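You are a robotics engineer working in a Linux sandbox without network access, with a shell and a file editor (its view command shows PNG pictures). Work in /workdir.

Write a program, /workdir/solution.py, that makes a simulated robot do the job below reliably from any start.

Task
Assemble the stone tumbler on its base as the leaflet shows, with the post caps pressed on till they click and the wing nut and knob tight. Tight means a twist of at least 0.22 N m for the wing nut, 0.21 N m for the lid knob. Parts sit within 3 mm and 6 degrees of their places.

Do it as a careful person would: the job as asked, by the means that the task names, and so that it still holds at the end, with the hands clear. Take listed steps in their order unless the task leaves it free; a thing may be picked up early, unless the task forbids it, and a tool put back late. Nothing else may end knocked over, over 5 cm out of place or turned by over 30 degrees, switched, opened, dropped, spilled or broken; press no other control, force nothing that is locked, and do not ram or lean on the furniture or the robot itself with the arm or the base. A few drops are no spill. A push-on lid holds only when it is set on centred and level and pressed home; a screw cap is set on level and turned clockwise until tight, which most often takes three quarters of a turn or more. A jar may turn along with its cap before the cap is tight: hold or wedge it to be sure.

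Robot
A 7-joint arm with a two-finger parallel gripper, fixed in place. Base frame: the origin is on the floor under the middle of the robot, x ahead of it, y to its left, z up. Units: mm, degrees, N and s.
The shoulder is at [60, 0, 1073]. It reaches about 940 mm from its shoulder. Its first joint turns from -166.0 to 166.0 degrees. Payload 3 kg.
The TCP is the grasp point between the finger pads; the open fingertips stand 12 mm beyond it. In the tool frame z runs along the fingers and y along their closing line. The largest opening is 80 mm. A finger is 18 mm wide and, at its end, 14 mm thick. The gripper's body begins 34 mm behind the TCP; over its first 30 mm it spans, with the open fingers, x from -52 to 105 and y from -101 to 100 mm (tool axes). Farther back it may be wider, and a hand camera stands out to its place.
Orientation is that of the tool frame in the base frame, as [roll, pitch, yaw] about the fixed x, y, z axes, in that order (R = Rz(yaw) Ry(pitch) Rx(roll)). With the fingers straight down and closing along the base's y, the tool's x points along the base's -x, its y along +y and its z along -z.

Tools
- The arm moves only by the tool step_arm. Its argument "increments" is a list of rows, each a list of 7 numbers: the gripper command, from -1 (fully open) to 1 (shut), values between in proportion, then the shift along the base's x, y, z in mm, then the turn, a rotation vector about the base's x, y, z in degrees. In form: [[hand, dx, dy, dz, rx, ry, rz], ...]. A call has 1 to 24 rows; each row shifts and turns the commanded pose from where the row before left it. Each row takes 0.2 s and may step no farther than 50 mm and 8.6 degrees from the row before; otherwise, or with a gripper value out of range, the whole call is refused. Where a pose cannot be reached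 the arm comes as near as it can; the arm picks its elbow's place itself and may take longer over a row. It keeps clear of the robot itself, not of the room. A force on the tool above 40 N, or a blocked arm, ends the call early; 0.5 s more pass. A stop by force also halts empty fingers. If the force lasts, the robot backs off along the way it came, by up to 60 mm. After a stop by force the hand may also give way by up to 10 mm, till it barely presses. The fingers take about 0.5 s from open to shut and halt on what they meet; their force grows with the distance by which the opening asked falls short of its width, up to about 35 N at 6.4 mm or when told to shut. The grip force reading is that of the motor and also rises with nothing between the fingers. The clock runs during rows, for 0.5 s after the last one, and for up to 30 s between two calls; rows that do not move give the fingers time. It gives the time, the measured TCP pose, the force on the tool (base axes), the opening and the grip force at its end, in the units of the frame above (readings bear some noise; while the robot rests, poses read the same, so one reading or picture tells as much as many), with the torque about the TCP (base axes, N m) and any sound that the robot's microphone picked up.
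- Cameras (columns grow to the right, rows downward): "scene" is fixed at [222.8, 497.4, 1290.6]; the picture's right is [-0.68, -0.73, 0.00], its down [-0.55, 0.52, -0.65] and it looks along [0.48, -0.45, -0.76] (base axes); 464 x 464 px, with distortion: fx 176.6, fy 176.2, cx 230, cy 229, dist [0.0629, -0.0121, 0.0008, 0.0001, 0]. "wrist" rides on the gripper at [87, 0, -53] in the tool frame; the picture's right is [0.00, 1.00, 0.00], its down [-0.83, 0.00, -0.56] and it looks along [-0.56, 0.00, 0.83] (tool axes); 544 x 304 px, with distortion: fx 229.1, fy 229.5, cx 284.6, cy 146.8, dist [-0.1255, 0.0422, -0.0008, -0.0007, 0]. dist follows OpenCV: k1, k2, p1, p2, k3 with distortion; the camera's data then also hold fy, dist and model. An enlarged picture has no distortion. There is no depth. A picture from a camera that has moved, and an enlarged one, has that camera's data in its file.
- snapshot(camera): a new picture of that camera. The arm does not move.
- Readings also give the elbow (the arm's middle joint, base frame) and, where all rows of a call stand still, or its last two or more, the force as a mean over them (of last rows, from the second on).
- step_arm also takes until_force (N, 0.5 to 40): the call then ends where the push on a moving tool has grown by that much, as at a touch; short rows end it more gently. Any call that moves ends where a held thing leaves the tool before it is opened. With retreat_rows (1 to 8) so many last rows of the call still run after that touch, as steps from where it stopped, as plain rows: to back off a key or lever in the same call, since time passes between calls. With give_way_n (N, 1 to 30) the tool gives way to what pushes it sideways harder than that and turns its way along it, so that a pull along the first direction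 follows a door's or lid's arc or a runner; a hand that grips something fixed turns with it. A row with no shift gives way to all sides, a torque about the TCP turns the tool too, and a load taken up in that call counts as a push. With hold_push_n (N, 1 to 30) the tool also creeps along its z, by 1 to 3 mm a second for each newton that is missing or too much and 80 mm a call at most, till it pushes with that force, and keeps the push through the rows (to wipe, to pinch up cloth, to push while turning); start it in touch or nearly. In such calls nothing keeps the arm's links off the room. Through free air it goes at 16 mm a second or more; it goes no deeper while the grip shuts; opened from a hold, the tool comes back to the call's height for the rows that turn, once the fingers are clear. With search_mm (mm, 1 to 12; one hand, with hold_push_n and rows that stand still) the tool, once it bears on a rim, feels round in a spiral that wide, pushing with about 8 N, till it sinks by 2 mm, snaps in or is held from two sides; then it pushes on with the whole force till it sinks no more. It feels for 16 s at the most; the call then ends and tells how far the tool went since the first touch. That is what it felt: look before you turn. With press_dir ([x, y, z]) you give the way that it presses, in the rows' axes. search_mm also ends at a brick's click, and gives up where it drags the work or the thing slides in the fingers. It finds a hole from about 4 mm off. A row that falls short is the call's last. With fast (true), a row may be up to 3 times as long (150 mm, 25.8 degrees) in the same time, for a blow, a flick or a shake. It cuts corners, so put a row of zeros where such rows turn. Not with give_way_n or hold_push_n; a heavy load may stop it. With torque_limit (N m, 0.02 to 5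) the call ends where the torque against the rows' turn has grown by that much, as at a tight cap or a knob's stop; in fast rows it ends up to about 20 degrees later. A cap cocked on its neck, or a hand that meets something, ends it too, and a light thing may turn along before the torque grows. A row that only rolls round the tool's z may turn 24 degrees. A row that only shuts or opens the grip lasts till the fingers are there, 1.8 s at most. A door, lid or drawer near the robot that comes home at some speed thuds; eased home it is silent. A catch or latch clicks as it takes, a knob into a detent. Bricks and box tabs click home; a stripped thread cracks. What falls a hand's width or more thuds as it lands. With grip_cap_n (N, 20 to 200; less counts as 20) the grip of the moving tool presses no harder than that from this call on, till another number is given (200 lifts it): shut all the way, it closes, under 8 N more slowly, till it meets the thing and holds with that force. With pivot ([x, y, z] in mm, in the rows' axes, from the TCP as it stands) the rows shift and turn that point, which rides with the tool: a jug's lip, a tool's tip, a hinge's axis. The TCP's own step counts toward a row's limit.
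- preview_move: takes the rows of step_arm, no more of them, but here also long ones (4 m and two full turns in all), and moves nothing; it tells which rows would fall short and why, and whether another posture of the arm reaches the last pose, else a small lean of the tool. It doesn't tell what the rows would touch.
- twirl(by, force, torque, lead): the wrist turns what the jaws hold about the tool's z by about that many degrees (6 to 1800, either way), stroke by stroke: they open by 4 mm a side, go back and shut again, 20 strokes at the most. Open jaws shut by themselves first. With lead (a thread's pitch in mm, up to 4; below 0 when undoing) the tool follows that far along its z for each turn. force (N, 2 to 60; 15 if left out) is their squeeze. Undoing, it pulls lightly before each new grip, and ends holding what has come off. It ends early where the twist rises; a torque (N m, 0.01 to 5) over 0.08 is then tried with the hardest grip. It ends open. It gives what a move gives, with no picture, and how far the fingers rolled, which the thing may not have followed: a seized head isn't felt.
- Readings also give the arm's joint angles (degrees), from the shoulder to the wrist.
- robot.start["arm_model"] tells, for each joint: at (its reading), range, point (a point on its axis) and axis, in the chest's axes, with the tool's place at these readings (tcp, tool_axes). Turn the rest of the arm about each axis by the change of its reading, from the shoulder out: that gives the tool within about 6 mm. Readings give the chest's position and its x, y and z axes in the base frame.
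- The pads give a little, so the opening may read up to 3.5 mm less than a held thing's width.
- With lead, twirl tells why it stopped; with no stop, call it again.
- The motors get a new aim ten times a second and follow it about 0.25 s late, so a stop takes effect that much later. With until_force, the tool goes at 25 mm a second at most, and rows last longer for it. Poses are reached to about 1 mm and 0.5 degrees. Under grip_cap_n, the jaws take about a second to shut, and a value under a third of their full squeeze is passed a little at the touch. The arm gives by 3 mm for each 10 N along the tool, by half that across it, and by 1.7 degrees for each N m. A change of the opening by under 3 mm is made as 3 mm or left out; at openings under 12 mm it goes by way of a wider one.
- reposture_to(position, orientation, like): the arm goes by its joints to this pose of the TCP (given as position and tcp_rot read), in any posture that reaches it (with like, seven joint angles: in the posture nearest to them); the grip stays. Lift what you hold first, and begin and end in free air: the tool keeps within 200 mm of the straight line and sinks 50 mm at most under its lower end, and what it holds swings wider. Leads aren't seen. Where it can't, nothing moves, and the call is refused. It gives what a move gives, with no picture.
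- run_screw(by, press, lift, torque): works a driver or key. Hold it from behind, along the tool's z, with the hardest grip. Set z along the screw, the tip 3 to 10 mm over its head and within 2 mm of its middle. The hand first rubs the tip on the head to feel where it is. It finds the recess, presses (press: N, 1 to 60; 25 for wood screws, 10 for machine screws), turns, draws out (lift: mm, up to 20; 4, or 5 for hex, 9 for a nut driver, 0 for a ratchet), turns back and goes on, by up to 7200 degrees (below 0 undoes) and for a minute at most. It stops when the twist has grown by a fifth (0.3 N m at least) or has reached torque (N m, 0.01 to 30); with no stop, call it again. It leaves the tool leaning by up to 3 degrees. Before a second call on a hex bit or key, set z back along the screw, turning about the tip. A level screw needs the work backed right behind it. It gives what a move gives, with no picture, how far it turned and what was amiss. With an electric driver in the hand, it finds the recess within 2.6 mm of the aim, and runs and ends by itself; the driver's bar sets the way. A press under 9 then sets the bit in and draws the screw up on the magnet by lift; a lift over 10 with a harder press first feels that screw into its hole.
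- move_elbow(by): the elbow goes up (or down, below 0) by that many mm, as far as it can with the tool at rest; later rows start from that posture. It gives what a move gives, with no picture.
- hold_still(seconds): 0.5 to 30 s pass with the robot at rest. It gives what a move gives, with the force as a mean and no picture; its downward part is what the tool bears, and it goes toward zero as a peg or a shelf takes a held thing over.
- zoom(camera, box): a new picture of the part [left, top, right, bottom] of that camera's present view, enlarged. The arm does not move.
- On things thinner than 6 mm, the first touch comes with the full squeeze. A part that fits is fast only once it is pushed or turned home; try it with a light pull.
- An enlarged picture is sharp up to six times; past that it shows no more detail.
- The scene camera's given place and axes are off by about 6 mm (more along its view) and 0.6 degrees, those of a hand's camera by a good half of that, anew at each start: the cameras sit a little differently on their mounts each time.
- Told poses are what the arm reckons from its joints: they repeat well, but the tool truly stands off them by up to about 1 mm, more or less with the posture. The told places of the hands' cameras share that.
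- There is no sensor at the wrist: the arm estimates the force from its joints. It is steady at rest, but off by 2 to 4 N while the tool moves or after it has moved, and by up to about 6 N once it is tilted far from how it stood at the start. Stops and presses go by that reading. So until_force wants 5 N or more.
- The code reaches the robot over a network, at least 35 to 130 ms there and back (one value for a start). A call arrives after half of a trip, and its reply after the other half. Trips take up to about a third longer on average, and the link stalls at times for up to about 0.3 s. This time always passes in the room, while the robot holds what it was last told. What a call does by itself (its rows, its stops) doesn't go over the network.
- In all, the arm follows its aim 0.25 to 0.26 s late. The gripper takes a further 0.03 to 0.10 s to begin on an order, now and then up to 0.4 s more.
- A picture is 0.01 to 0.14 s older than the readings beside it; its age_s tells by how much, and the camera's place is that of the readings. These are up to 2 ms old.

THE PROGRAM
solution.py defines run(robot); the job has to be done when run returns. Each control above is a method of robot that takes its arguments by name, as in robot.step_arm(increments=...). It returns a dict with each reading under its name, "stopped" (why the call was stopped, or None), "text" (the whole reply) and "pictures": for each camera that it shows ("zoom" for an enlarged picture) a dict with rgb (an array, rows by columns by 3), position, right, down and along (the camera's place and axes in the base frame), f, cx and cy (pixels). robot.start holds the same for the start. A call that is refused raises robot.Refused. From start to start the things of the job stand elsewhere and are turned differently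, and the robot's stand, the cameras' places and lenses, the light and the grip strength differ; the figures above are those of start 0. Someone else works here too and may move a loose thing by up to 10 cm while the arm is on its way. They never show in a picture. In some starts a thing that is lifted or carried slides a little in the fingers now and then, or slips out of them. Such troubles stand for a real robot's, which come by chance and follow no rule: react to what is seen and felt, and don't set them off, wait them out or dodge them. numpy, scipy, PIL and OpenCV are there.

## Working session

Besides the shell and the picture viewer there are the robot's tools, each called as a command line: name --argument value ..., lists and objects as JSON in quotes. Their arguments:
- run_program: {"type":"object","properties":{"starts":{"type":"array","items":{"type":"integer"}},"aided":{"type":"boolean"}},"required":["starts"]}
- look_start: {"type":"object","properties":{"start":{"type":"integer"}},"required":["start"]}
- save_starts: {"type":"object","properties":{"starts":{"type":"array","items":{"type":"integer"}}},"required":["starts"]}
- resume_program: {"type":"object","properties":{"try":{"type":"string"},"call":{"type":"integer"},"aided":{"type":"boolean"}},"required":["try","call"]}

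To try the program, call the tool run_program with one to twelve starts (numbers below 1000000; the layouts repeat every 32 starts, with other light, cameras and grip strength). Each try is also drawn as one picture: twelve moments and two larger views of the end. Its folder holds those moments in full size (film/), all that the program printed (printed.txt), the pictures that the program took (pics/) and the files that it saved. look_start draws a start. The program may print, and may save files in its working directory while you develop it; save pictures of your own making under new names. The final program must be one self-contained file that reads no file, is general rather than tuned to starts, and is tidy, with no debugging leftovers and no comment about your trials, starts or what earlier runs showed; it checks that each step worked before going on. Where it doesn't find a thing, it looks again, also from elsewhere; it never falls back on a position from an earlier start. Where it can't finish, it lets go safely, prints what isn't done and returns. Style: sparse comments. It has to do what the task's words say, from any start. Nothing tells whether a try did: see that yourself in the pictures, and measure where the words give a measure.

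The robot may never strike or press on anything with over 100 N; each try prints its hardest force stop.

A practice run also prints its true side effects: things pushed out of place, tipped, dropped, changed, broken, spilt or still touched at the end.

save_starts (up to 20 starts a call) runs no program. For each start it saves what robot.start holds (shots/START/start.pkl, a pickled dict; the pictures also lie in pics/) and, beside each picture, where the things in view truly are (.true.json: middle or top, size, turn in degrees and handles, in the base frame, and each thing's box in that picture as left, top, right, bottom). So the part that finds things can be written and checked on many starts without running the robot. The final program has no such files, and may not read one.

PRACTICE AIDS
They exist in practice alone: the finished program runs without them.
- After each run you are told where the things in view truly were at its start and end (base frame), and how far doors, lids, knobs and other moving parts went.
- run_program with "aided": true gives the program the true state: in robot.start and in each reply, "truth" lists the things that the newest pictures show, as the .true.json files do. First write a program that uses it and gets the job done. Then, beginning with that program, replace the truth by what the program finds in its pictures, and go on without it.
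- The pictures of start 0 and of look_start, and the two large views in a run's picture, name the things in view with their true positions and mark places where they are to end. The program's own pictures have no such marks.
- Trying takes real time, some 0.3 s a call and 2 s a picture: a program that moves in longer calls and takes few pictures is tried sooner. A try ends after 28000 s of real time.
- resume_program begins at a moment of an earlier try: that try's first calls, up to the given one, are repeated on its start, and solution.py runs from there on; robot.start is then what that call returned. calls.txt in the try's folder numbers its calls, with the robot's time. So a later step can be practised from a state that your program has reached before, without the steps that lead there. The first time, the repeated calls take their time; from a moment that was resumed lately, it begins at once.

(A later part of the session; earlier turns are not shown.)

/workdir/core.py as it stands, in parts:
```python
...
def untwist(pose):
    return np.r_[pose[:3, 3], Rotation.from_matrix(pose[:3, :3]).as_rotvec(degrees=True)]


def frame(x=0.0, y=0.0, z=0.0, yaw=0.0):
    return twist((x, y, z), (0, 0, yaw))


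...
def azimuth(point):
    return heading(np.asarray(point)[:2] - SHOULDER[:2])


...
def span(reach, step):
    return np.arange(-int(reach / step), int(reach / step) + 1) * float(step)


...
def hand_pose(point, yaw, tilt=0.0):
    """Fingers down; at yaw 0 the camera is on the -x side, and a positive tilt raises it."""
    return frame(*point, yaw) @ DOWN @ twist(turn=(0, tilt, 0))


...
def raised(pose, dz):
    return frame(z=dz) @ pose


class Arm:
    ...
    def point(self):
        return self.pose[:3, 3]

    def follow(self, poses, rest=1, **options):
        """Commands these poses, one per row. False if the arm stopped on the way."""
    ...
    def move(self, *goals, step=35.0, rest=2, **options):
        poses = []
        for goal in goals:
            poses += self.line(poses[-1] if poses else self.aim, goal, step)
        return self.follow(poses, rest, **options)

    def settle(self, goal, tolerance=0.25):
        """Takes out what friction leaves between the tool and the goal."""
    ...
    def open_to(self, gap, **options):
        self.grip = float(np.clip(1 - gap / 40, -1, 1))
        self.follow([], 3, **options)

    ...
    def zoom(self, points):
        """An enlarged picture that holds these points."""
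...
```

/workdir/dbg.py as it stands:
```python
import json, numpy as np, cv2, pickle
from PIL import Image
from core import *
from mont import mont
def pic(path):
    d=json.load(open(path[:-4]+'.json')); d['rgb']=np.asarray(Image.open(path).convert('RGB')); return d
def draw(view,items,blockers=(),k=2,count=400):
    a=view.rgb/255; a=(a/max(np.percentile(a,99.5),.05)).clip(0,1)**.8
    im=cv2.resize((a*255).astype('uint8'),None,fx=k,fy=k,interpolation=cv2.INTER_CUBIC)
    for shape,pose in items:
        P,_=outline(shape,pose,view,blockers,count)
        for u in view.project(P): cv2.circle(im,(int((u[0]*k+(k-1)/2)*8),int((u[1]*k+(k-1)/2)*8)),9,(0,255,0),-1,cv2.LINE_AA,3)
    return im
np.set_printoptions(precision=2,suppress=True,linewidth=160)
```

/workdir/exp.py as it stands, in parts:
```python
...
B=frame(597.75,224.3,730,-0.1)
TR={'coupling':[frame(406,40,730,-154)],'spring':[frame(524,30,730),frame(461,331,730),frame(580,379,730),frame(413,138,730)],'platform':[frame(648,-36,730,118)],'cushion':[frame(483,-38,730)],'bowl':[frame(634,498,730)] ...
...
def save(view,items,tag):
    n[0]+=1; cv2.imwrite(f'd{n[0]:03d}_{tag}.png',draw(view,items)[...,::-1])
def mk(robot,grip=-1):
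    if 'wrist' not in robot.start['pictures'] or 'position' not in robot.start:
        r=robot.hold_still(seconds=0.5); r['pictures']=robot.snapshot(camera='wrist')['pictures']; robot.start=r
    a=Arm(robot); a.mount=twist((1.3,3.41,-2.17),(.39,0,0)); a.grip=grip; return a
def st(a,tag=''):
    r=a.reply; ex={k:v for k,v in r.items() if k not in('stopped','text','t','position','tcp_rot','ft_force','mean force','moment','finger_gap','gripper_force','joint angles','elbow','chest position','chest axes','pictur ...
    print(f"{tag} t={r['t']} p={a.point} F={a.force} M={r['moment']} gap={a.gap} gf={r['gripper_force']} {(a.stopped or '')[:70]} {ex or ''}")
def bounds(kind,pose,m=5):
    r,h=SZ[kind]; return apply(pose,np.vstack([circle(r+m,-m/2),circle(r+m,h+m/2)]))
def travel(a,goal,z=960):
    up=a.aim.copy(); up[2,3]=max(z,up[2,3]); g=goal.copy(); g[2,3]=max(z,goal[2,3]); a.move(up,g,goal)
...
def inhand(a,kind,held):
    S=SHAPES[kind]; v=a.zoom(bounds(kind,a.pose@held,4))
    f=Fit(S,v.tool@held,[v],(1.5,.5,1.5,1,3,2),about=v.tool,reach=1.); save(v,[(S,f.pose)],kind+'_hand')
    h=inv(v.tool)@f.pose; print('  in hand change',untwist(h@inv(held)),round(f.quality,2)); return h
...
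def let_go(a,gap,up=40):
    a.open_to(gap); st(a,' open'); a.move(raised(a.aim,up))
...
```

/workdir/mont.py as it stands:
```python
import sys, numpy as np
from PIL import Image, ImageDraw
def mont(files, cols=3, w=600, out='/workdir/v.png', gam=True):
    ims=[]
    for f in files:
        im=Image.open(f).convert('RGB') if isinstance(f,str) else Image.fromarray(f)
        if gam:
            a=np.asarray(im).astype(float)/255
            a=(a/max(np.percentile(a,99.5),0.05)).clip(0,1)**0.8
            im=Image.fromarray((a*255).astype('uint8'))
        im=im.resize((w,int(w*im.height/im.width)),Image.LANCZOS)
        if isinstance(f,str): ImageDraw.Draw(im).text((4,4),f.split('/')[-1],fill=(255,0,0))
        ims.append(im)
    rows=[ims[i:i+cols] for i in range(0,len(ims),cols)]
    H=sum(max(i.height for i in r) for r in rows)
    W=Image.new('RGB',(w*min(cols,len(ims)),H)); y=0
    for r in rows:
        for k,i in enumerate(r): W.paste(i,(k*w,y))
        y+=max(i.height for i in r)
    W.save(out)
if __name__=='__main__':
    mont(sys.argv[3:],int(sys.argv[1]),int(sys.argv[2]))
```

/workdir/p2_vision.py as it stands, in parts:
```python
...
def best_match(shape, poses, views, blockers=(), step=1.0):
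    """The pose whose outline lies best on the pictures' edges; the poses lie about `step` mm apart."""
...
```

View /workdir/runs/006_start0/film.png

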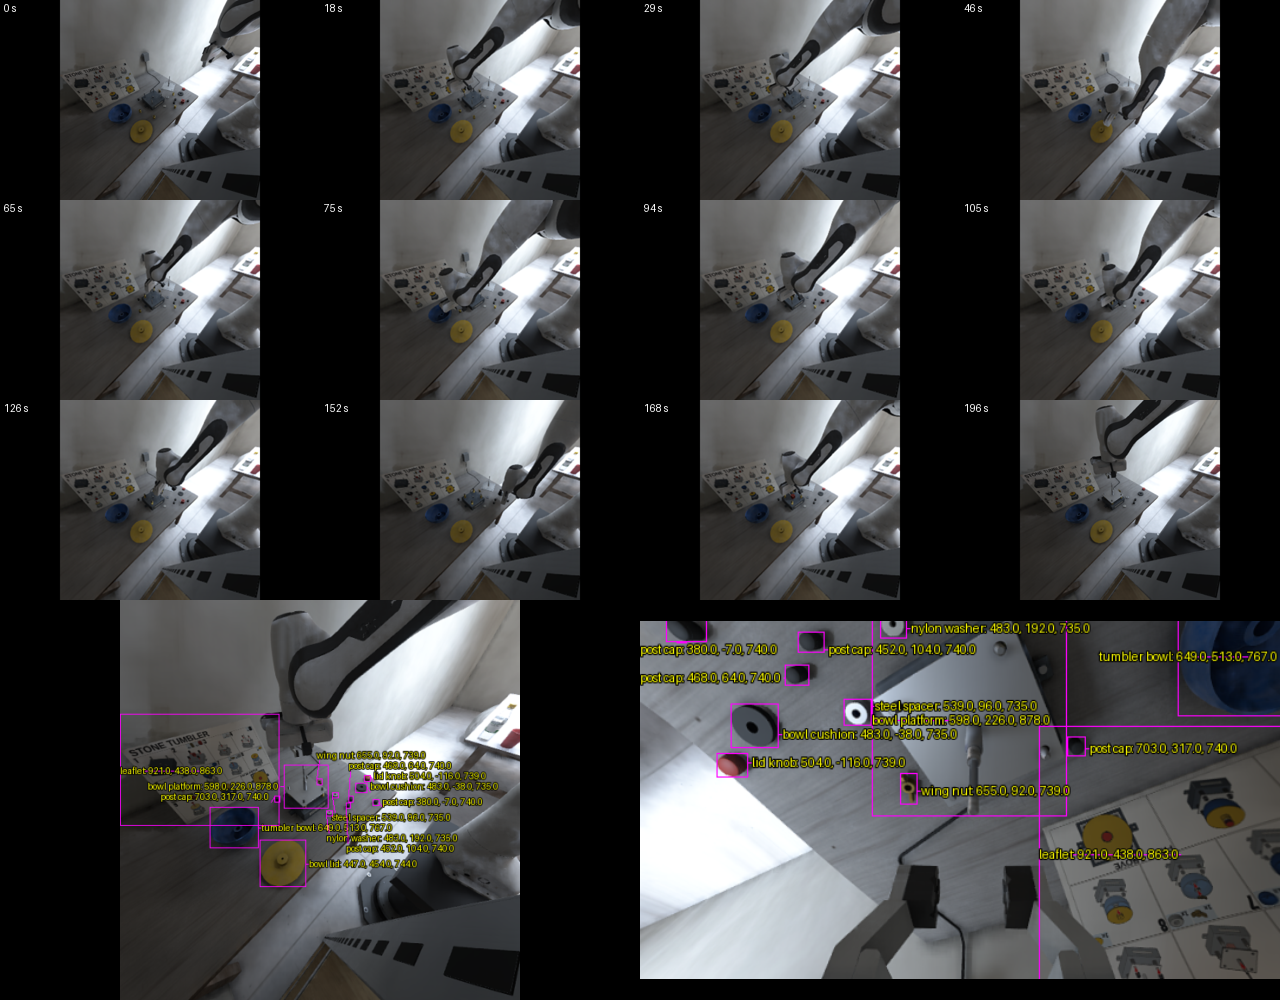

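```bash
cd /workdir; cat runs/006_start0/printed.txt | head -120; tail -5 runs/006_start0/calls.txt
```

```text
spring at [523.19  29.11 730.     0.    -0.     0.  ] 0.62
 down t=10.5 p=[523.1  29.2 758.7] F=[-0.3  0.4  0.9] M=[-0.08, -0.07, 0.0] gap=33.8 gf=0.0  
 shut t=11.9 p=[523.2  29.1 758.7] F=[-0.26  0.36  0.85] M=[-0.07, -0.08, -0.01] gap=18.5 gf=34.9  
 up t=13.8 p=[523.6  29.  783.9] F=[ 0.44  0.23 -0.27] M=[0.11, 0.05, -0.09] gap=18.5 gf=35.1  
  in hand change [-0.39 -0.3   1.52  0.71 -5.09  0.25] 0.58
  in hand change [-0.19  0.03  0.08 -0.01  0.64 -0.01] 0.59
  err [ 0.4   0.45  0.08  0.13  0.15 -0.13]
 in t=32.7 p=[647.7 274.1 809. ] F=[ 3.11 -1.12  3.32] M=[-0.08, 0.0, 0.01] gap=18.5 gf=35.2 stopped in row 16: the force on the tool changed by as much as was ask {'stopped in row 16': "the force on the tool changed by as much as was asked; the commanded pose now lies on the row's line, as far along as the tool got"}
  part [ 0.37 -0.51 -1.34 -0.12  0.05  0.14]
 open t=34.1 p=[647.7 274.1 809. ] F=[1.19 0.7  0.69] M=[-0.12, 0.07, -0.04] gap=30.5 gf=0.1  
spring at [460.88 329.5  730.     0.     0.     0.  ] 0.59
 down t=46.5 p=[460.2 329.6 759.2] F=[ 0.2 -0.1  1. ] M=[-0.04, -0.07, 0.05] gap=34.5 gf=0.1  
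 shut t=47.8 p=[460.2 329.6 759.1] F=[ 0.29 -0.03  0.97] M=[-0.04, -0.06, 0.05] gap=17.9 gf=35.6  
 up t=49.8 p=[460.1 329.7 783.9] F=[-0.08  0.25  0.8 ] M=[0.04, 0.02, -0.07] gap=17.9 gf=34.9  
  in hand change [-1.07 -0.18  1.14  0.14  0.32  0.07] 0.62
  in hand change [-0.11 -0.04  1.25 -0.03 -1.97  0.02] 0.64
  err [-0.14 -0.07 -0.42 -0.1   0.05  0.29]
 in t=68.5 p=[646.1 174.2 809.3] F=[0.87 0.04 0.85] M=[-0.04, 0.09, -0.15] gap=17.3 gf=34.8  
  part [ 0.22  0.12 -2.29  0.07  0.08 -0.29]
 open t=69.8 p=[645.7 174.4 809.4] F=[0.14 0.95 0.37] M=[-0.17, 0.08, -0.03] gap=30.2 gf=0.0  
spring at [579.43 378.   730.     0.    -0.     0.  ] 0.48
 down t=82.0 p=[579.6 378.  759.3] F=[-0.3 -0.4  1.5] M=[0.1, 0.16, 0.03] gap=34.3 gf=0.0  
 shut t=83.3 p=[579.6 378.  758.9] F=[ 0.28 -0.5   2.03] M=[0.16, 0.05, 0.08] gap=18.0 gf=34.8  
 up t=85.3 p=[579.6 378.2 783.6] F=[ 0.37  0.56 -0.5 ] M=[-0.2, -0.07, -0.15] gap=18.0 gf=35.1  
  in hand change [-4.17 -0.27  3.72  1.04  0.2   0.25] 0.61
  in hand change [-0.02 -0.02  0.11 -0.25 -0.15  0.03] 0.63
  err [-0.48 -0.47  0.22 -0.12  0.06  0.18]
 in t=103.4 p=[546.2 274.3 812. ] F=[5.29 1.12 1.79] M=[0.08, -0.05, 0.11] gap=17.4 gf=34.8  
  part [ 2.58 -0.38 -1.1  -0.18 -0.34 -0.18]
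 open t=105.2 p=[546.3 274.3 811.8] F=[0.36 0.32 0.75] M=[0.06, -0.04, 0.06] gap=30.4 gf=0.0  
spring at [411.82 137.37 730.     0.    -0.     0.  ] 0.64
 down t=117.6 p=[412.4 137.4 759. ] F=[0.1 0.3 0.3] M=[-0.1, 0.03, -0.05] gap=34.4 gf=0.1  
 shut t=118.9 p=[412.1 137.1 758.9] F=[ 0.03 -0.05  0.4 ] M=[0.05, 0.02, -0.03] gap=17.4 gf=34.7  
 up t=120.9 p=[411.9 136.8 784.2] F=[-0.28  0.32 -0.26] M=[-0.04, 0.02, -0.14] gap=17.4 gf=35.3  
  in hand change [-2.88 -0.44  2.36  0.68 -1.68  0.33] 0.61
  in hand change [-2.19 -0.09  0.86 -0.56  2.78  0.13] 0.63
  err [ 0.12  0.14 -0.34 -0.18 -0.1   0.15]
 in t=135.3 p=[545.5 174.3 836.2] F=[ 5.3  0.8 -1.9] M=[0.03, 0.01, -0.06] gap=17.3 gf=34.8 stopped in row 24: the force on the tool changed by as much as was ask {'stopped in row 24': "the force on the tool changed by as much as was asked; the commanded pose now lies on the row's line, as far along as the tool got"}
  part [ 2.21  1.31 23.95  0.24 -0.13 -0.15]
 open t=137.1 p=[545.6 174.4 835.9] F=[-0.18 -0.42  0.22] M=[0.2, -0.07, 0.01] gap=30.2 gf=0.0  
coupling at [ 404.72   39.45  730.     -0.     -0.   -154.58] 0.65
 down t=148.3 p=[404.9  39.7 759. ] F=[-0.3 -0.1  0.2] M=[-0.01, -0.06, -0.03] gap=44.3 gf=0.2  
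 shut t=149.7 p=[404.9  39.6 758.9] F=[ 0.18 -0.18  0.3 ] M=[-0.07, 0.01, 0.05] gap=27.6 gf=35.1  
 up t=151.6 p=[405.1  40.  783.9] F=[-0.15  0.22  0.12] M=[-0.06, 0.0, -0.06] gap=27.6 gf=35.1  
  in hand change [-1.59 -0.39  1.64  0.33 -0.76  0.54] 0.77
  in hand change [ 0.11 -0.03 -0.05  0.    0.03  0.14] 0.75
  err [-0.34 -0.06  0.2   0.04  0.07  0.07]
 in t=165.7 p=[597.3 225.  808.8] F=[1.77 0.21 1.1 ] M=[0.12, 0.0, 0.13] gap=27.6 gf=34.9  
  part [-0.7  -0.13 -1.81  0.04 -0.07 -0.07]
 open t=167.0 p=[596.3 224.7 808.7] F=[0.67 0.24 0.28] M=[0.04, 0.21, 0.18] gap=39.6 gf=0.1  
platform at [647.4  -37.08 730.    -0.     0.   118.05] 0.8
 down t=176.2 p=[647.1 -36.9 833.6] F=[0.  1.  0.5] M=[-0.27, -0.01, -0.02] gap=24.6 gf=0.0  
 shut t=177.6 p=[647.1 -37.  833.6] F=[0.24 0.46 0.32] M=[-0.12, 0.11, 0.03] gap=5.4 gf=35.0  
 up t=179.5 p=[646.9 -36.9 858.4] F=[ 0.53 -0.42 -3.04] M=[0.1, 0.07, -0.02] gap=5.4 gf=34.9  
  in hand change [-0.37 -0.41  0.28  0.12  0.03  0.19] 0.8
  in hand change [-0.39 -0.03  0.15  0.06  0.16  0.16] 0.73
  err [ 0.08  0.14  0.23 -0.03  0.08 -0.  ]
 in t=191.8 p=[597.2 226.1 917.6] F=[ 0.19  0.93 -0.33] M=[0.03, 0.14, -0.13] gap=5.4 gf=35.3  
  part [ 0.87  0.02 -0.43  0.06 -0.06  0.  ]
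 open t=193.2 p=[597.2 226.  916.6] F=[0.36 0.91 0.41] M=[-0.08, 0.21, -0.08] gap=25.4 gf=0.1  
120 191.8 s step_arm
121 193.2 s step_arm
122 194.5 s step_arm
123 194.5 s zoom
124 195.8 s step_arm
```

```bash
cd /workdir; cat >> exp.py <<'E'
def pick0(a,kind,pose,G,gap,z=900,hover=55):
    S=SHAPES[kind]; a.grip=1-gap/40
    travel(a,raised(pose@G,hover),z)
    v=a.zoom(bounds(kind,pose,8))
    p,s=best_match(S,[frame(x,y)@pose for x in span(4,.7) for y in span(4,.7)],[v],step=.7)
    f=Fit(S,p,[v],(3,3,0,0,0,3 if kind in('coupling','platform','nut') else 0),reach=.8); save(v,[(S,f.pose)],kind+'_table')
    print(kind,'at',untwist(f.pose),round(f.quality,2))
    g=f.pose@G; a.move(raised(g,12)); a.move(g,step=3,until_force=8); a.settle(g,.4); st(a,' down')
    held=inv(a.pose)@f.pose
    a.open_to(0); st(a,' shut'); a.move(raised(a.aim,25),step=12); st(a,' up')
    inhand(a,kind,held); return held
def over(a,kind,held,target,entry,z=900):
    travel(a,raised(target@inv(held),entry+8),z); inhand(a,kind,held); g=target@inv(held)
    a.move(raised(g,entry+2),step=4); a.settle(raised(g,entry+2)); print('  err',untwist(inv(raised(g,entry+2))@a.pose))
def part(a,held,target,tag=''):
    st(a,tag); print('    part',untwist(inv(target)@a.pose@held))
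E
cat > solution.py <<'E'
import sys; sys.path.insert(0,'/workdir')
from exp import *
def run(robot):
    a=mk(robot); B=frame(597.0,224.6,730,-0.1)
    a.move(raised(a.aim,30))
    for k,p in enumerate(TR['cap']):
        h=pick0(a,'cap',p,hand_pose((0,0,15),[0,-60,0,0][k]),34,z=990)
        h=h@frame(yaw=[0,-60,0,0][k])
        T=B@frame(*POSTS[k],88)
        over(a,'cap',h,T,15,z=990)
        a.move(raised(a.aim,-22),step=1.5,until_force=6); part(a,h,T,' touch')
        if k<2:
            for i in range(10):
                a.move(raised(a.aim,-1),step=1); part(a,h,T,' step')
                if a.force[2]>30: break
        elif k==2:
            a.move(raised(a.aim,-15),step=1,until_force=30); part(a,h,T,' uf30')
        else:
            a.follow([],10,hold_push_n=30); a.aim=a.pose; part(a,h,T,' push30')
        a.move(raised(a.aim,-0.01))
        let_go(a,30,30)
        v=a.zoom(bounds('cap',T,12)); f=Fit(SHAPES['cap'],T,[v],(.1,.1,4,0,0,0),reach=2); save(v,[(SHAPES['cap'],f.pose)],'cap_on'); print('  cap z',f.pose[2,3],f.quality)
E
```

```text
(no output)
```

resume_program --try "006_start0" --call 124 --aided true

```text
start 0: the program ran to its end; ended at 345 s after 99 calls; force stops 0; side effects: none; picture: runs/007_start0/film.png
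truly, at the start (base frame, mm): drive coupling middle [406.0, 40.0, 746.0], turned -154.0 degrees; coil spring middle [524.0, 30.0, 747.0], turned 138.0 degrees; coil spring middle [461.0, 331.0, 747.0], turned 34.0 degrees; coil spring middle [580.0, 379.0, 747.0], turned -102.0 degrees; coil spring middle [413.0, 138.0, 747.0], turned -177.0 degrees; bowl platform middle [648.0, -36.0, 794.0], turned 118.0 degrees; bowl cushion middle [483.0, -38.0, 735.0], turned -90.0 degrees; tumbler bowl middle [634.0, 498.0, 767.0], turned 92.0 degrees; steel spacer middle [539.0, 96.0, 735.0], turned 68.0 degrees; bowl lid middle [447.0, 454.0, 744.0], turned -94.0 degrees; nylon washer middle [483.0, 192.0, 735.0], turned 141.0 degrees; post cap middle [703.0, 317.0, 740.0], turned -6.0 degrees; post cap middle [468.0, 64.0, 740.0], turned -159.0 degrees; post cap middle [452.0, 104.0, 740.0], turned 83.0 degrees; post cap middle [380.0, -7.0, 740.0], turned 79.0 degrees; wing nut middle [655.0, 92.0, 739.0], turned -16.0 degrees
truly, at the end (base frame, mm): bowl platform middle [598.0, 226.0, 878.0], turned 90.0 degrees; bowl cushion middle [483.0, -38.0, 735.0], turned -90.0 degrees; tumbler bowl middle [649.0, 513.0, 767.0], turned 93.0 degrees; steel spacer middle [539.0, 96.0, 735.0], turned 68.0 degrees; bowl lid middle [447.0, 454.0, 744.0], turned -94.0 degrees; nylon washer middle [483.0, 192.0, 735.0], turned 141.0 degrees; post cap middle [648.0, 275.0, 829.0], turned -7.0 degrees; post cap middle [548.0, 275.0, 829.0], turned -100.0 degrees; post cap middle [548.0, 175.0, 829.0], turned 82.0 degrees; post cap middle [648.0, 175.0, 829.0], turned 79.0 degrees; wing nut middle [655.0, 92.0, 739.0], turned -16.0 degrees; lid knob middle [504.0, -116.0, 739.0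], turned -39.0 degrees; leaflet middle [921.0, 438.0, 863.0], turned -92.0 degrees
-0.7  0.5  0.3] M=[-0.2, -0.02, 0.0] gap=34.1 gf=0.1  
 shut t=287.4 p=[450.9 103.1 745.2] F=[-0.71  0.62  0.24] M=[-0.21, -0.01, -0.01] gap=17.1 gf=35.1  
 up t=289.3 p=[451.2 103.5 769.7] F=[-0.12  0.46 -0.07] M=[-0.12, -0.03, -0.06] gap=17.1 gf=34.8  
  in hand change [-4.01 -1.28  2.91 -0.05  3.    1.36] 0.86
  in hand change [-4.1  -1.28  3.02 -0.01  2.4   1.33] 0.86
  err [-0.16  0.12  0.4   0.   -0.   -0.1 ]
 touch t=300.1 p=[547.1 174.6 836. ] F=[ 0.4 -0.2  2.2] M=[0.11, 0.1, -0.04] gap=17.1 gf=35.0 stopped in row 12: the force on the tool changed by as much as was ask {'stopped in row 12': "the force on the tool changed by as much as was asked; the commanded pose now lies on the row's line, as far along as the tool got"}
    part [ 0.46  0.13  2.7   0.   -0.    0.1 ]
 uf30 t=303.8 p=[547.6 174.5 834.4] F=[-0.1 -1.4  0.3] M=[0.02, 0.1, -0.02] gap=17.1 gf=35.2 stopped in row 15: the force on the tool changed by as much as was ask {'heard': 'snap', 'stopped in row 15': "the force on the tool changed by as much as was asked; the commanded pose now lies on the row's line, as far along as the tool got"}
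    part [ 1.12  0.03  1.1   0.   -0.6   0.  ]
 open t=306.7 p=[547.6 174.5 834.4] F=[-0.6   0.63  0.94] M=[-0.04, 0.0, -0.22] gap=30.1 gf=0.0  
  cap z 819.025613769443 0.7481144753927464
cap at [379.07  -7.36 730.     0.    -0.     0.  ] 0.73
 down t=319.5 p=[379.4  -7.5 745.1] F=[-0.3  0.1  0.1] M=[0.01, -0.06, -0.12] gap=34.1 gf=0.1  
 shut t=320.8 p=[378.4  -7.4 745. ] F=[-0.11 -0.4   0.38] M=[0.03, 0.05, -0.17] gap=17.1 gf=35.1  
 up t=322.8 p=[378.4  -7.3 769.8] F=[ 0.24 -0.37 -0.77] M=[0.03, 0.1, -0.12] gap=17.1 gf=34.4  
  in hand change [-5.56 -1.2   3.03  0.07  2.16  1.46] 0.85
  in hand change [-5.6  -1.2   3.12  0.16  1.85  1.5 ] 0.86
  err [-0.46 -0.27 -0.3  -0.1   0.   -0.2 ]
 touch t=338.1 p=[647.2 174.5 835.6] F=[-0.6 -0.2  0.8] M=[-0.05, -0.01, 0.04] gap=17.1 gf=34.9 stopped in row 12: the force on the tool changed by as much as was ask {'stopped in row 12': "the force on the tool changed by as much as was asked; the commanded pose now lies on the row's line, as far along as the tool got"}
    part [-0.04  0.15  2.5   0.1   0.    0.2 ]
 push30 t=340.6 p=[647.  174.6 834.3] F=[-10.06  -3.48  26.14] M=[0.04, 0.08, 0.14] gap=17.1 gf=35.1  {'heard': 'snap'}
    part [-0.11  0.25  1.2   0.1  -0.5   0.2 ]
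 open t=344.0 p=[647.  174.5 834.3] F=[ 0.61 -0.4   0.25] M=[0.07, 0.21, 0.0] gap=30.0 gf=0.0  
  cap z 818.81449754827 0.6796578559312427
```

```bash
cd /workdir; head -50 runs/007_start0/printed.txt | cut -c1-170; python3 mont.py 4 480 runs/007_start0/d00[1-8]*.png
```

```text
cap at [702.34 315.87 730.     0.    -0.     0.  ] 0.68
 down t=205.7 p=[702.2 316.  745. ] F=[0.56 0.99 1.14] M=[-0.08, -0.06, -0.11] gap=34.0 gf=0.1  
 shut t=207.0 p=[702.2 316.  745.1] F=[0.78 0.99 1.44] M=[-0.08, -0.07, -0.11] gap=17.1 gf=35.0  
 up t=209.0 p=[702.5 316.3 769.6] F=[ 0.36  0.29 -0.12] M=[0.05, -0.07, -0.02] gap=17.1 gf=35.2  
  in hand change [-5.   -0.88  3.34  0.36  2.95  1.02] 0.84
  in hand change [-4.73 -0.91  3.3   0.26  1.41  1.02] 0.83
  err [-0.15  0.06  0.3   0.   -0.   -0.1 ]
 touch t=218.2 p=[647.1 274.8 835.6] F=[-0.9 -0.1  1.4] M=[0.0, -0.05, 0.06] gap=17.1 gf=35.1 stopped in row 13: the force on the tool changed by as much as was ask {'sto
    part [ 0.18  0.16  2.6   0.   -0.1   0.1 ]
 step t=219.3 p=[647.1 274.8 835.5] F=[-0.9  -0.1   3.06] M=[-0.01, -0.06, 0.05] gap=17.1 gf=35.1  
    part [ 0.18  0.19  2.5   0.1  -0.1   0.1 ]
 step t=220.5 p=[647.2 274.8 835.5] F=[-1.54 -0.38  5.24] M=[0.0, -0.06, 0.05] gap=17.1 gf=35.2  
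    part [ 0.28  0.19  2.5   0.1  -0.1   0.1 ]
 step t=221.7 p=[647.3 274.8 835.4] F=[-2.27 -0.78  7.17] M=[-0.03, -0.07, 0.05] gap=17.1 gf=34.9  
    part [ 0.38  0.19  2.4   0.1  -0.1   0.1 ]
 step t=222.8 p=[647.3 274.7 835.3] F=[-3.27 -1.18  9.26] M=[-0.03, -0.04, 0.06] gap=17.1 gf=35.3  
    part [ 0.38  0.09  2.3   0.1  -0.1   0.1 ]
 step t=223.9 p=[647.1 274.5 834.4] F=[-3.69 -1.57 10.69] M=[-0.01, 0.09, 0.0] gap=17.2 gf=35.1  {'heard': 'snap'}
    part [ 0.2  -0.11  1.4   0.1  -0.2   0.1 ]
 step t=225.1 p=[647.1 274.5 834.4] F=[-3.06 -1.41 11.79] M=[-0.02, 0.07, 0.01] gap=17.1 gf=35.1  
    part [ 0.2  -0.14  1.4   0.   -0.2   0.1 ]
 step t=226.2 p=[647.2 274.5 834.4] F=[-3.85 -1.79 13.69] M=[-0.01, 0.1, 0.04] gap=17.1 gf=34.9  
    part [ 0.3  -0.11  1.4   0.1  -0.2   0.1 ]
 step t=227.4 p=[647.2 274.5 834.4] F=[-4.64 -2.2  15.71] M=[-0.01, 0.15, 0.03] gap=17.1 gf=35.0  
    part [ 0.28 -0.11  1.4   0.1  -0.1   0.2 ]
 step t=228.5 p=[647.2 274.5 834.3] F=[-5.31 -2.52 17.65] M=[-0.03, 0.15, 0.04] gap=17.1 gf=35.3  
    part [ 0.3  -0.14  1.3   0.   -0.2   0.2 ]
 step t=229.7 p=[647.2 274.5 834.3] F=[-6.18 -2.87 19.63] M=[-0.05, 0.16, 0.05] gap=17.1 gf=35.5  
    part [ 0.3  -0.14  1.3   0.   -0.2   0.1 ]
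 open t=232.4 p=[647.2 274.5 834.2] F=[-0.05  0.64  0.81] M=[0.07, 0.08, -0.19] gap=30.1 gf=0.0  
  cap z 818.5038568121148 0.7018510860352857
cap at [466.84  63.75 730.    -0.    -0.     0.  ] 0.71
 down t=243.5 p=[466.7  63.4 744.6] F=[ 1.64 -0.08 -0.54] M=[0.02, 0.16, 0.03] gap=34.1 gf=0.0  
 shut t=244.8 p=[466.6  63.4 744.6] F=[ 1.72 -0.13 -0.56] M=[0.03, 0.19, 0.02] gap=17.1 gf=35.2  
 up t=246.8 p=[466.7  63.8 769.5] F=[0.61 0.17 0.11] M=[0.0, -0.01, -0.17] gap=17.1 gf=35.1  
  in hand change [-4.25 -1.34  2.8   0.16  2.39  1.33] 0.81
  in hand change [-4.12 -1.36  2.85  0.07  1.87  1.27] 0.86
  err [ 0.02  0.11  0.3  -0.   -0.1   0.  ]
 touch t=260.3 p=[547.7 274.9 834.9] F=[ 0.  -0.1  1.3] M=[0.09, 0.14, -0.06] gap=17.1 gf=34.7 stopped in row 13: the force on the tool changed by as much as was ask {'st
    part [ 0.38  0.51  2.3   0.   -0.    0.  ]
 step t=261.4 p=[547.9 274.9 834.9] F=[-0.2  -0.17  2.68] M=[0.09, 0.13, -0.05] gap=17.1 gf=34.9  
    part [ 0.6   0.51  2.3   0.   -0.1   0.  ]
 step t=262.6 p=[547.7 274.7 834.8] F=[0.53 0.5  4.56] M=[0.14, 0.12, -0.06] gap=17.1 gf=35.2  
    part [ 0.43  0.31  2.2   0.   -0.2   0.  ]
 step t=263.7 p=[548.1 274.9 834.8] F=[-1.06 -0.24  7.45] M=[0.02, 0.09, -0.05] gap=17.1 gf=34.9  
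    part [ 0.83  0.51  2.2   0.   -0.2   0.  ]
 step t=264.9 p=[548.1 274.8 834.7] F=[-0.76  0.45  9.3 ] M=[0.0, 0.08, -0.06] gap=17.1 gf=35.2  
    part [ 0.83  0.43  2.1   0.1  -0.2   0.  ]
 step t=266.0 p=[547.9 274.6 833.8] F=[ 0.08 -1.67  9.69] M=[0.06, -0.01, -0.03] gap=17.1 gf=35.0  {'heard': 'snap'}
    part [ 0.65  0.23  1.2   0.1  -0.3   0.  ]
```

View /workdir/v.png

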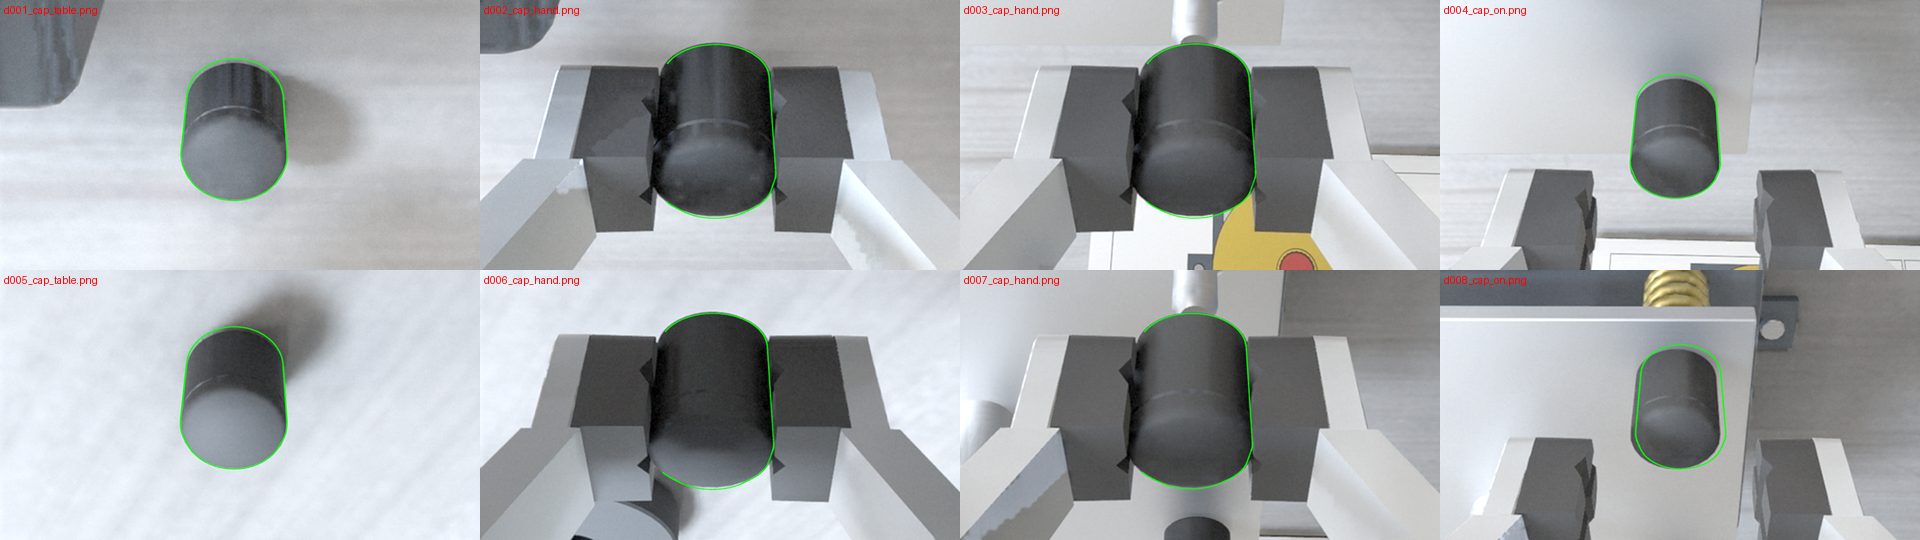

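```bash
cd /workdir; tail -2 runs/007_start0/calls.txt; cat > solution.py <<'E'
import sys; sys.path.insert(0,'/workdir')
from exp import *
def look(a,kind,T,tag,yaw=0):
    travel(a,hand_pose(T[:3,3]*(1,1,0)+(0,0,965),yaw),975)
    v=a.zoom(bounds(kind,T,20)); f=Fit(SHAPES[kind],T,[v],(.1,.1,4,0,0,0),reach=2); save(v,[(SHAPES[kind],f.pose)],tag); print('  z',f.pose[2,3],f.quality)
def run(robot):
    a=mk(robot); R=frame(597.2,224.9,730,-0.1)
    h=pick0(a,'cushion',TR['cushion'][0],hand_pose((0,0,13),0),70,z=990)
    T=R@frame(0,0,88)
    over(a,'cushion',h,T,125,z=990)
    a.move(raised(a.aim,-(a.point[2]-910.5)),step=3,until_force=6); part(a,h,T,' low')
    let_go(a,66,50); look(a,'cushion',T,'cushion_on')
    P=frame(649,513,730); az=azimuth(P[:3,3])
    G=frame(yaw=az)@frame(0,-71.6,0)@hand_pose((0,0,67),0,35)
    h=pick0(a,'bowl',P,G,24,z=1020)
    h=inhand(a,'bowl',h)
    T=R@frame(0,0,98,0)
    over(a,'bowl',h,T,115,z=1020)
    a.move(raised(a.aim,-50),step=5,until_force=6); part(a,h,T,' mid')
    a.move(raised(a.aim,-70),step=2.5,until_force=8); part(a,h,T,' low')
    inhand(a,'bowl',h)
    let_go(a,24,80); look(a,'bowl',T,'bowl_on')
    h=pick0(a,'spacer',TR['spacer'][0],hand_pose((0,0,13),0),44,z=990)
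    T=R@frame(0,0,138)
    over(a,'spacer',h,T,75,z=990)
    a.move(raised(a.aim,-(a.point[2]-910.5)),step=3,until_force=6); part(a,h,T,' low')
    let_go(a,40,50); look(a,'spacer',T,'spacer_on')
E
```

```text
222 345.1 s step_arm
223 345.2 s zoom
```

resume_program --try "007_start0" --call 223 --aided true

```text
start 0: the program ran to its end; ended at 451 s after 70 calls; force stops 9, the hardest at 51 N; side effects: none; picture: runs/008_start0/film.png
truly, at the start (base frame, mm): drive coupling middle [406.0, 40.0, 746.0], turned -154.0 degrees; coil spring middle [524.0, 30.0, 747.0], turned 138.0 degrees; coil spring middle [461.0, 331.0, 747.0], turned 34.0 degrees; coil spring middle [580.0, 379.0, 747.0], turned -102.0 degrees; coil spring middle [413.0, 138.0, 747.0], turned -177.0 degrees; bowl platform middle [648.0, -36.0, 794.0], turned 118.0 degrees; bowl cushion middle [483.0, -38.0, 735.0], turned -90.0 degrees; tumbler bowl middle [634.0, 498.0, 767.0], turned 92.0 degrees; steel spacer middle [539.0, 96.0, 735.0], turned 68.0 degrees; bowl lid middle [447.0, 454.0, 744.0], turned -94.0 degrees; nylon washer middle [483.0, 192.0, 735.0], turned 141.0 degrees; post cap middle [703.0, 317.0, 740.0], turned -6.0 degrees; post cap middle [468.0, 64.0, 740.0], turned -159.0 degrees; post cap middle [452.0, 104.0, 740.0], turned 83.0 degrees; post cap middle [380.0, -7.0, 740.0], turned 79.0 degrees; wing nut middle [655.0, 92.0, 739.0], turned -16.0 degrees
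truly, at the end (base frame, mm): bowl platform middle [598.0, 226.0, 878.0], turned 90.0 degrees; bowl cushion middle [598.0, 225.0, 824.0], turned -89.0 degrees; tumbler bowl middle [649.0, 513.0, 767.0], turned 93.0 degrees; steel spacer middle [539.0, 96.0, 735.0], turned 68.0 degrees; bowl lid middle [447.0, 454.0, 744.0], turned -94.0 degrees; nylon washer middle [483.0, 192.0, 735.0], turned 141.0 degrees; post cap middle [648.0, 275.0, 829.0], turned -7.0 degrees; post cap middle [548.0, 275.0, 829.0], turned -102.0 degrees; post cap middle [548.0, 175.0, 829.0], turned 78.0 degrees; post cap middle [648.0, 175.0, 829.0], turned 80.0 degrees; wing nut middle [655.0, 92.0, 739.0], turned -16.0 degrees; lid knob middle [504.0, -116.0, 739.0], turned -39.0 degrees; leaflet middle [921.0, 438.0, 863.0], turned -92.0 degrees
53 68.05  0.39 -0.93 -1.19]
 low t=420.1 p=[ 608.9   95.5 1026. ] F=[ 0.75  0.75 -0.44] M=[-0.13, 0.11, -0.07] gap=0.0 gf=26.9  
    part [ 5.6   0.73 -2.25  0.39 -0.93 -1.19]
  in hand change [ 0.19 -0.11 -0.3  -0.49  0.75  0.55] 0.1
 open t=421.7 p=[ 608.9   95.5 1026. ] F=[ 0.71  0.82 -0.37] M=[-0.13, 0.1, -0.06] gap=24.0 gf=0.1  
  z 826.8597632906624 0.17604033877105935
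spacer at [535.5  92.5 730.    0.    0.    0. ] 0.0
 down t=437.0 p=[ 429.7 -130.6  735.9] F=[-1.7 -0.7  0.6] M=[0.1, 0.03, -0.02] gap=49.6 gf=0.1 stopped in row 3: the force on the tool passed its limit at 43 N (the  {'stops so far': '3, the hardest at 51 N', 'stopped in row 3': 'the force on the tool passed its limit at 43 N (the readings are from after the stop); the commanded pose is now the measured one'}
 shut t=437.8 p=[ 429.1 -131.5  736.5] F=[-3.1  -3.7   2.19] M=[-0.02, -0.01, -0.21] gap=47.2 gf=1.1 stopped in row 1: the force on the tool passed its limit at 40 N (the  {'stops so far': '4, the hardest at 51 N', 'stopped in row 1': 'the force on the tool passed its limit at 40 N (the readings are from after the stop); the commanded pose is now the measured one'}
 up t=438.6 p=[ 428.9 -132.7  736.3] F=[0.1 0.7 0.1] M=[-0.08, 0.21, -0.07] gap=44.7 gf=0.1 stopped in row 2: the force on the tool passed its limit at 40 N (the  {'stops so far': '5, the hardest at 51 N', 'stopped in row 2': 'the force on the tool passed its limit at 40 N (the readings are from after the stop); the commanded pose is now the measured one'}
  in hand change [-0.  0.  0.  0. -0. -0.] 0.0
  in hand change [ 0.  0.  0. -0. -0.  0.] 0.0
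  err [  45.89 -218.98  138.73   -1.37   -0.39   -0.36]
 low t=442.0 p=[ 424.6 -143.9  740.3] F=[ -2.6 -10.5   2.5] M=[0.26, 0.02, 0.1] gap=17.5 gf=34.9 stopped in row 1: the force on the tool changed by as much as was aske {'stops so far': '8, the hardest at 51 N', 'stopped in row 1': "the force on the tool changed by as much as was asked; the commanded pose now lies on the row's line, as far along as the tool got"}
    part [ -68.63 -144.77 -128.85    0.66   -1.19    0.65]
 open t=443.0 p=[ 424.6 -145.4  740.9] F=[-1.66 -8.52 -0.86] M=[0.17, 0.21, 0.22] gap=39.5 gf=0.0 stopped in row 1: the force on the tool passed its limit at 40 N (the  {'stops so far': '9, the hardest at 51 N', 'stopped in row 1': 'the force on the tool passed its limit at 40 N (the readings are from after the stop); the commanded pose is now the measured one'}
  z 866.7247994362308 0.15656728845630977
```

```bash
cd /workdir; head -30 runs/008_start0/printed.txt | cut -c1-330; python3 mont.py 4 480 runs/008_start0/d00[1-9]*.png
```

```text
cushion at [482.66 -38.8  730.     0.     0.     0.  ] 0.62
 down t=358.7 p=[482.6 -39.1 743.4] F=[ 0.1  1.2 -0.3] M=[-0.14, 0.0, 0.01] gap=70.0 gf=0.1  
 shut t=360.6 p=[482.7 -38.8 743.3] F=[-0.07  0.14 -0.31] M=[0.0, 0.0, 0.06] gap=48.3 gf=32.7  
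 up t=362.5 p=[482.8 -38.6 767.7] F=[0.39 0.05 0.21] M=[0.01, 0.09, -0.13] gap=48.3 gf=32.3  
  in hand change [-2.41  0.05  2.43 -0.7  -1.19 -0.06] 0.38
  in hand change [-2.54  0.03  2.6  -0.4  -1.26 -0.02] 0.37
  err [ 0.14 -0.1   0.3  -0.1   0.   -0.1 ]
 low t=375.4 p=[596.8 224.  909.7] F=[-0.87  0.11  0.68] M=[0.07, -0.18, 0.0] gap=53.0 gf=35.0  
    part [-0.34 -0.58 78.3   0.1  -0.    0.1 ]
 open t=376.8 p=[596.9 224.  909.7] F=[-0.8   0.12  1.04] M=[0.08, -0.17, -0.01] gap=66.0 gf=0.0  
  z 820.0048527473976 0.49819811289774596
bowl at [649.18 510.36 730.    -0.     0.     0.  ] 0.6
 down t=389.7 p=[661.4 381.7 930.9] F=[1.  0.1 0.1] M=[0.0, 0.09, 0.05] gap=23.5 gf=0.0  {'out of reach, approached as far as the arm can': 'row 1 (row 1: the arm is stretched; short by 11.0 mm and 1.0 degrees)'}
 shut t=391.0 p=[661.4 381.7 930.9] F=[0.91 0.12 0.13] M=[-0.01, 0.1, 0.04] gap=0.0 gf=27.0  
 up t=395.8 p=[659.3 380.6 956. ] F=[ 1.   -0.62  0.01] M=[0.03, 0.06, -0.13] gap=0.0 gf=27.1  
  in hand change [-0.23 -0.06  0.74 -0.1  -0.44  0.38] 0.22
  in hand change [ 0.06 -0.07  0.12 -0.18 -0.01  0.39] 0.18
  in hand change [-0.76  0.09  0.46 -0.35  0.29  0.06] 0.1
  err [ 0.75  0.1  -0.01 -0.35 -1.01  1.04]
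 mid t=413.1 p=[ 608.5   96.3 1096.3] F=[ 0.94  0.22 -0.45] M=[-0.01, -0.05, 0.01] gap=0.0 gf=27.2  
    part [ 5.2   1.53 68.05  0.39 -0.93 -1.19]
 low t=420.1 p=[ 608.9   95.5 1026. ] F=[ 0.75  0.75 -0.44] M=[-0.13, 0.11, -0.07] gap=0.0 gf=26.9  
    part [ 5.6   0.73 -2.25  0.39 -0.93 -1.19]
  in hand change [ 0.19 -0.11 -0.3  -0.49  0.75  0.55] 0.1
 open t=421.7 p=[ 608.9   95.5 1026. ] F=[ 0.71  0.82 -0.37] M=[-0.13, 0.1, -0.06] gap=24.0 gf=0.1  
  z 826.8597632906624 0.17604033877105935
spacer at [535.5  92.5 730.    0.    0.    0. ] 0.0
 down t=437.0 p=[ 429.7 -130.6  735.9] F=[-1.7 -0.7  0.6] M=[0.1, 0.03, -0.02] gap=49.6 gf=0.1 stopped in row 3: the force on the tool passed its limit at 43 N (the  {'stops so far': '3, the hardest at 51 N', 'stopped in row 3': 'the force on the tool passed its limit at 43 N (the readings are from after the stop); the commanded
 shut t=437.8 p=[ 429.1 -131.5  736.5] F=[-3.1  -3.7   2.19] M=[-0.02, -0.01, -0.21] gap=47.2 gf=1.1 stopped in row 1: the force on the tool passed its limit at 40 N (the  {'stops so far': '4, the hardest at 51 N', 'stopped in row 1': 'the force on the tool passed its limit at 40 N (the readings are from after the stop); the com
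 up t=438.6 p=[ 428.9 -132.7  736.3] F=[0.1 0.7 0.1] M=[-0.08, 0.21, -0.07] gap=44.7 gf=0.1 stopped in row 2: the force on the tool passed its limit at 40 N (the  {'stops so far': '5, the hardest at 51 N', 'stopped in row 2': 'the force on the tool passed its limit at 40 N (the readings are from after the stop); the commanded po
```

View /workdir/runs/008_start0/film.png

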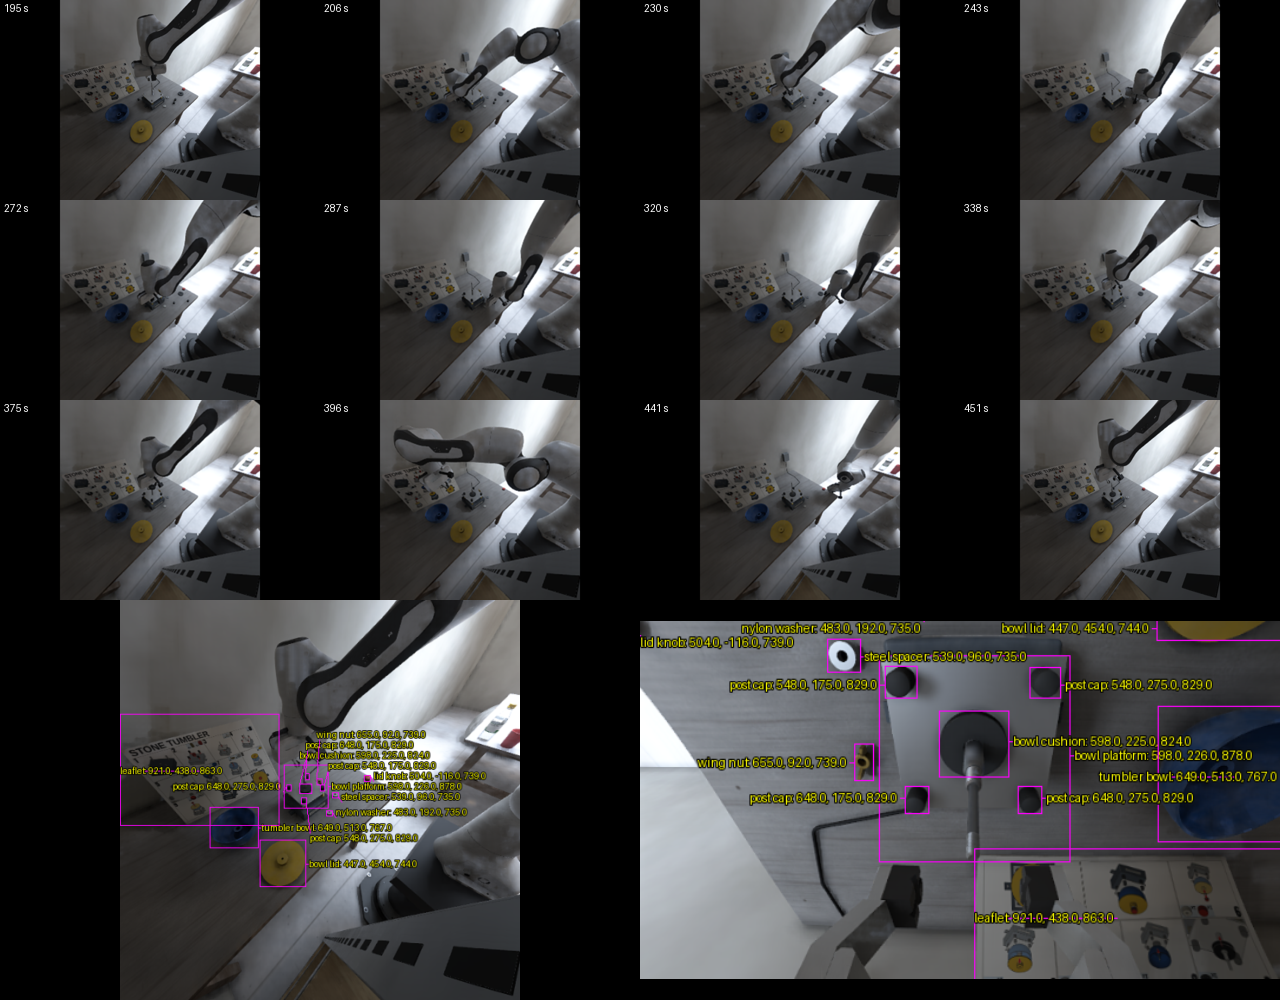

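```bash
cd /workdir; grep -n zoom runs/008_start0/calls.txt | tail -14; cat > solution.py <<'E'
import sys; sys.path.insert(0,'/workdir')
from exp import *
def run(robot):
    a=mk(robot)
    a.move(raised(a.aim,40))
    g=hand_pose((800,400,1020),30)
    print(robot.preview_move(increments=[[-1,*map(float,g[:3,3]-a.point),0,0,30]])['text'])
    a.move(g); print(a.reply['text']); print(a.aim[:3,3])
    r=robot.step_arm(increments=[[-1,-30,0,0,0,0,0],[-1,0,0,0,0,0,0],[-1,0,0,0,0,0,0]]); print(r['text'])
    r=robot.step_arm(increments=[[-1,-30,0,0,0,0,0],[-1,0,0,0,0,0,0],[-1,0,0,0,0,0,0]]); print(r['position'],r['tcp_rot'])
    print(robot.start.get('arm_model'))
E
```

```text
228:228 352.6 s zoom
236:236 362.6 s zoom
238:238 367.9 s zoom
246:246 379.7 s zoom
248:248 382.6 s zoom
257:257 395.8 s zoom
258:258 396.0 s zoom
261:261 402.2 s zoom
270:270 420.2 s zoom
275:275 429.8 s zoom
277:277 433.8 s zoom
283:283 438.6 s zoom
285:285 439.4 s zoom
293:293 450.5 s zoom
```

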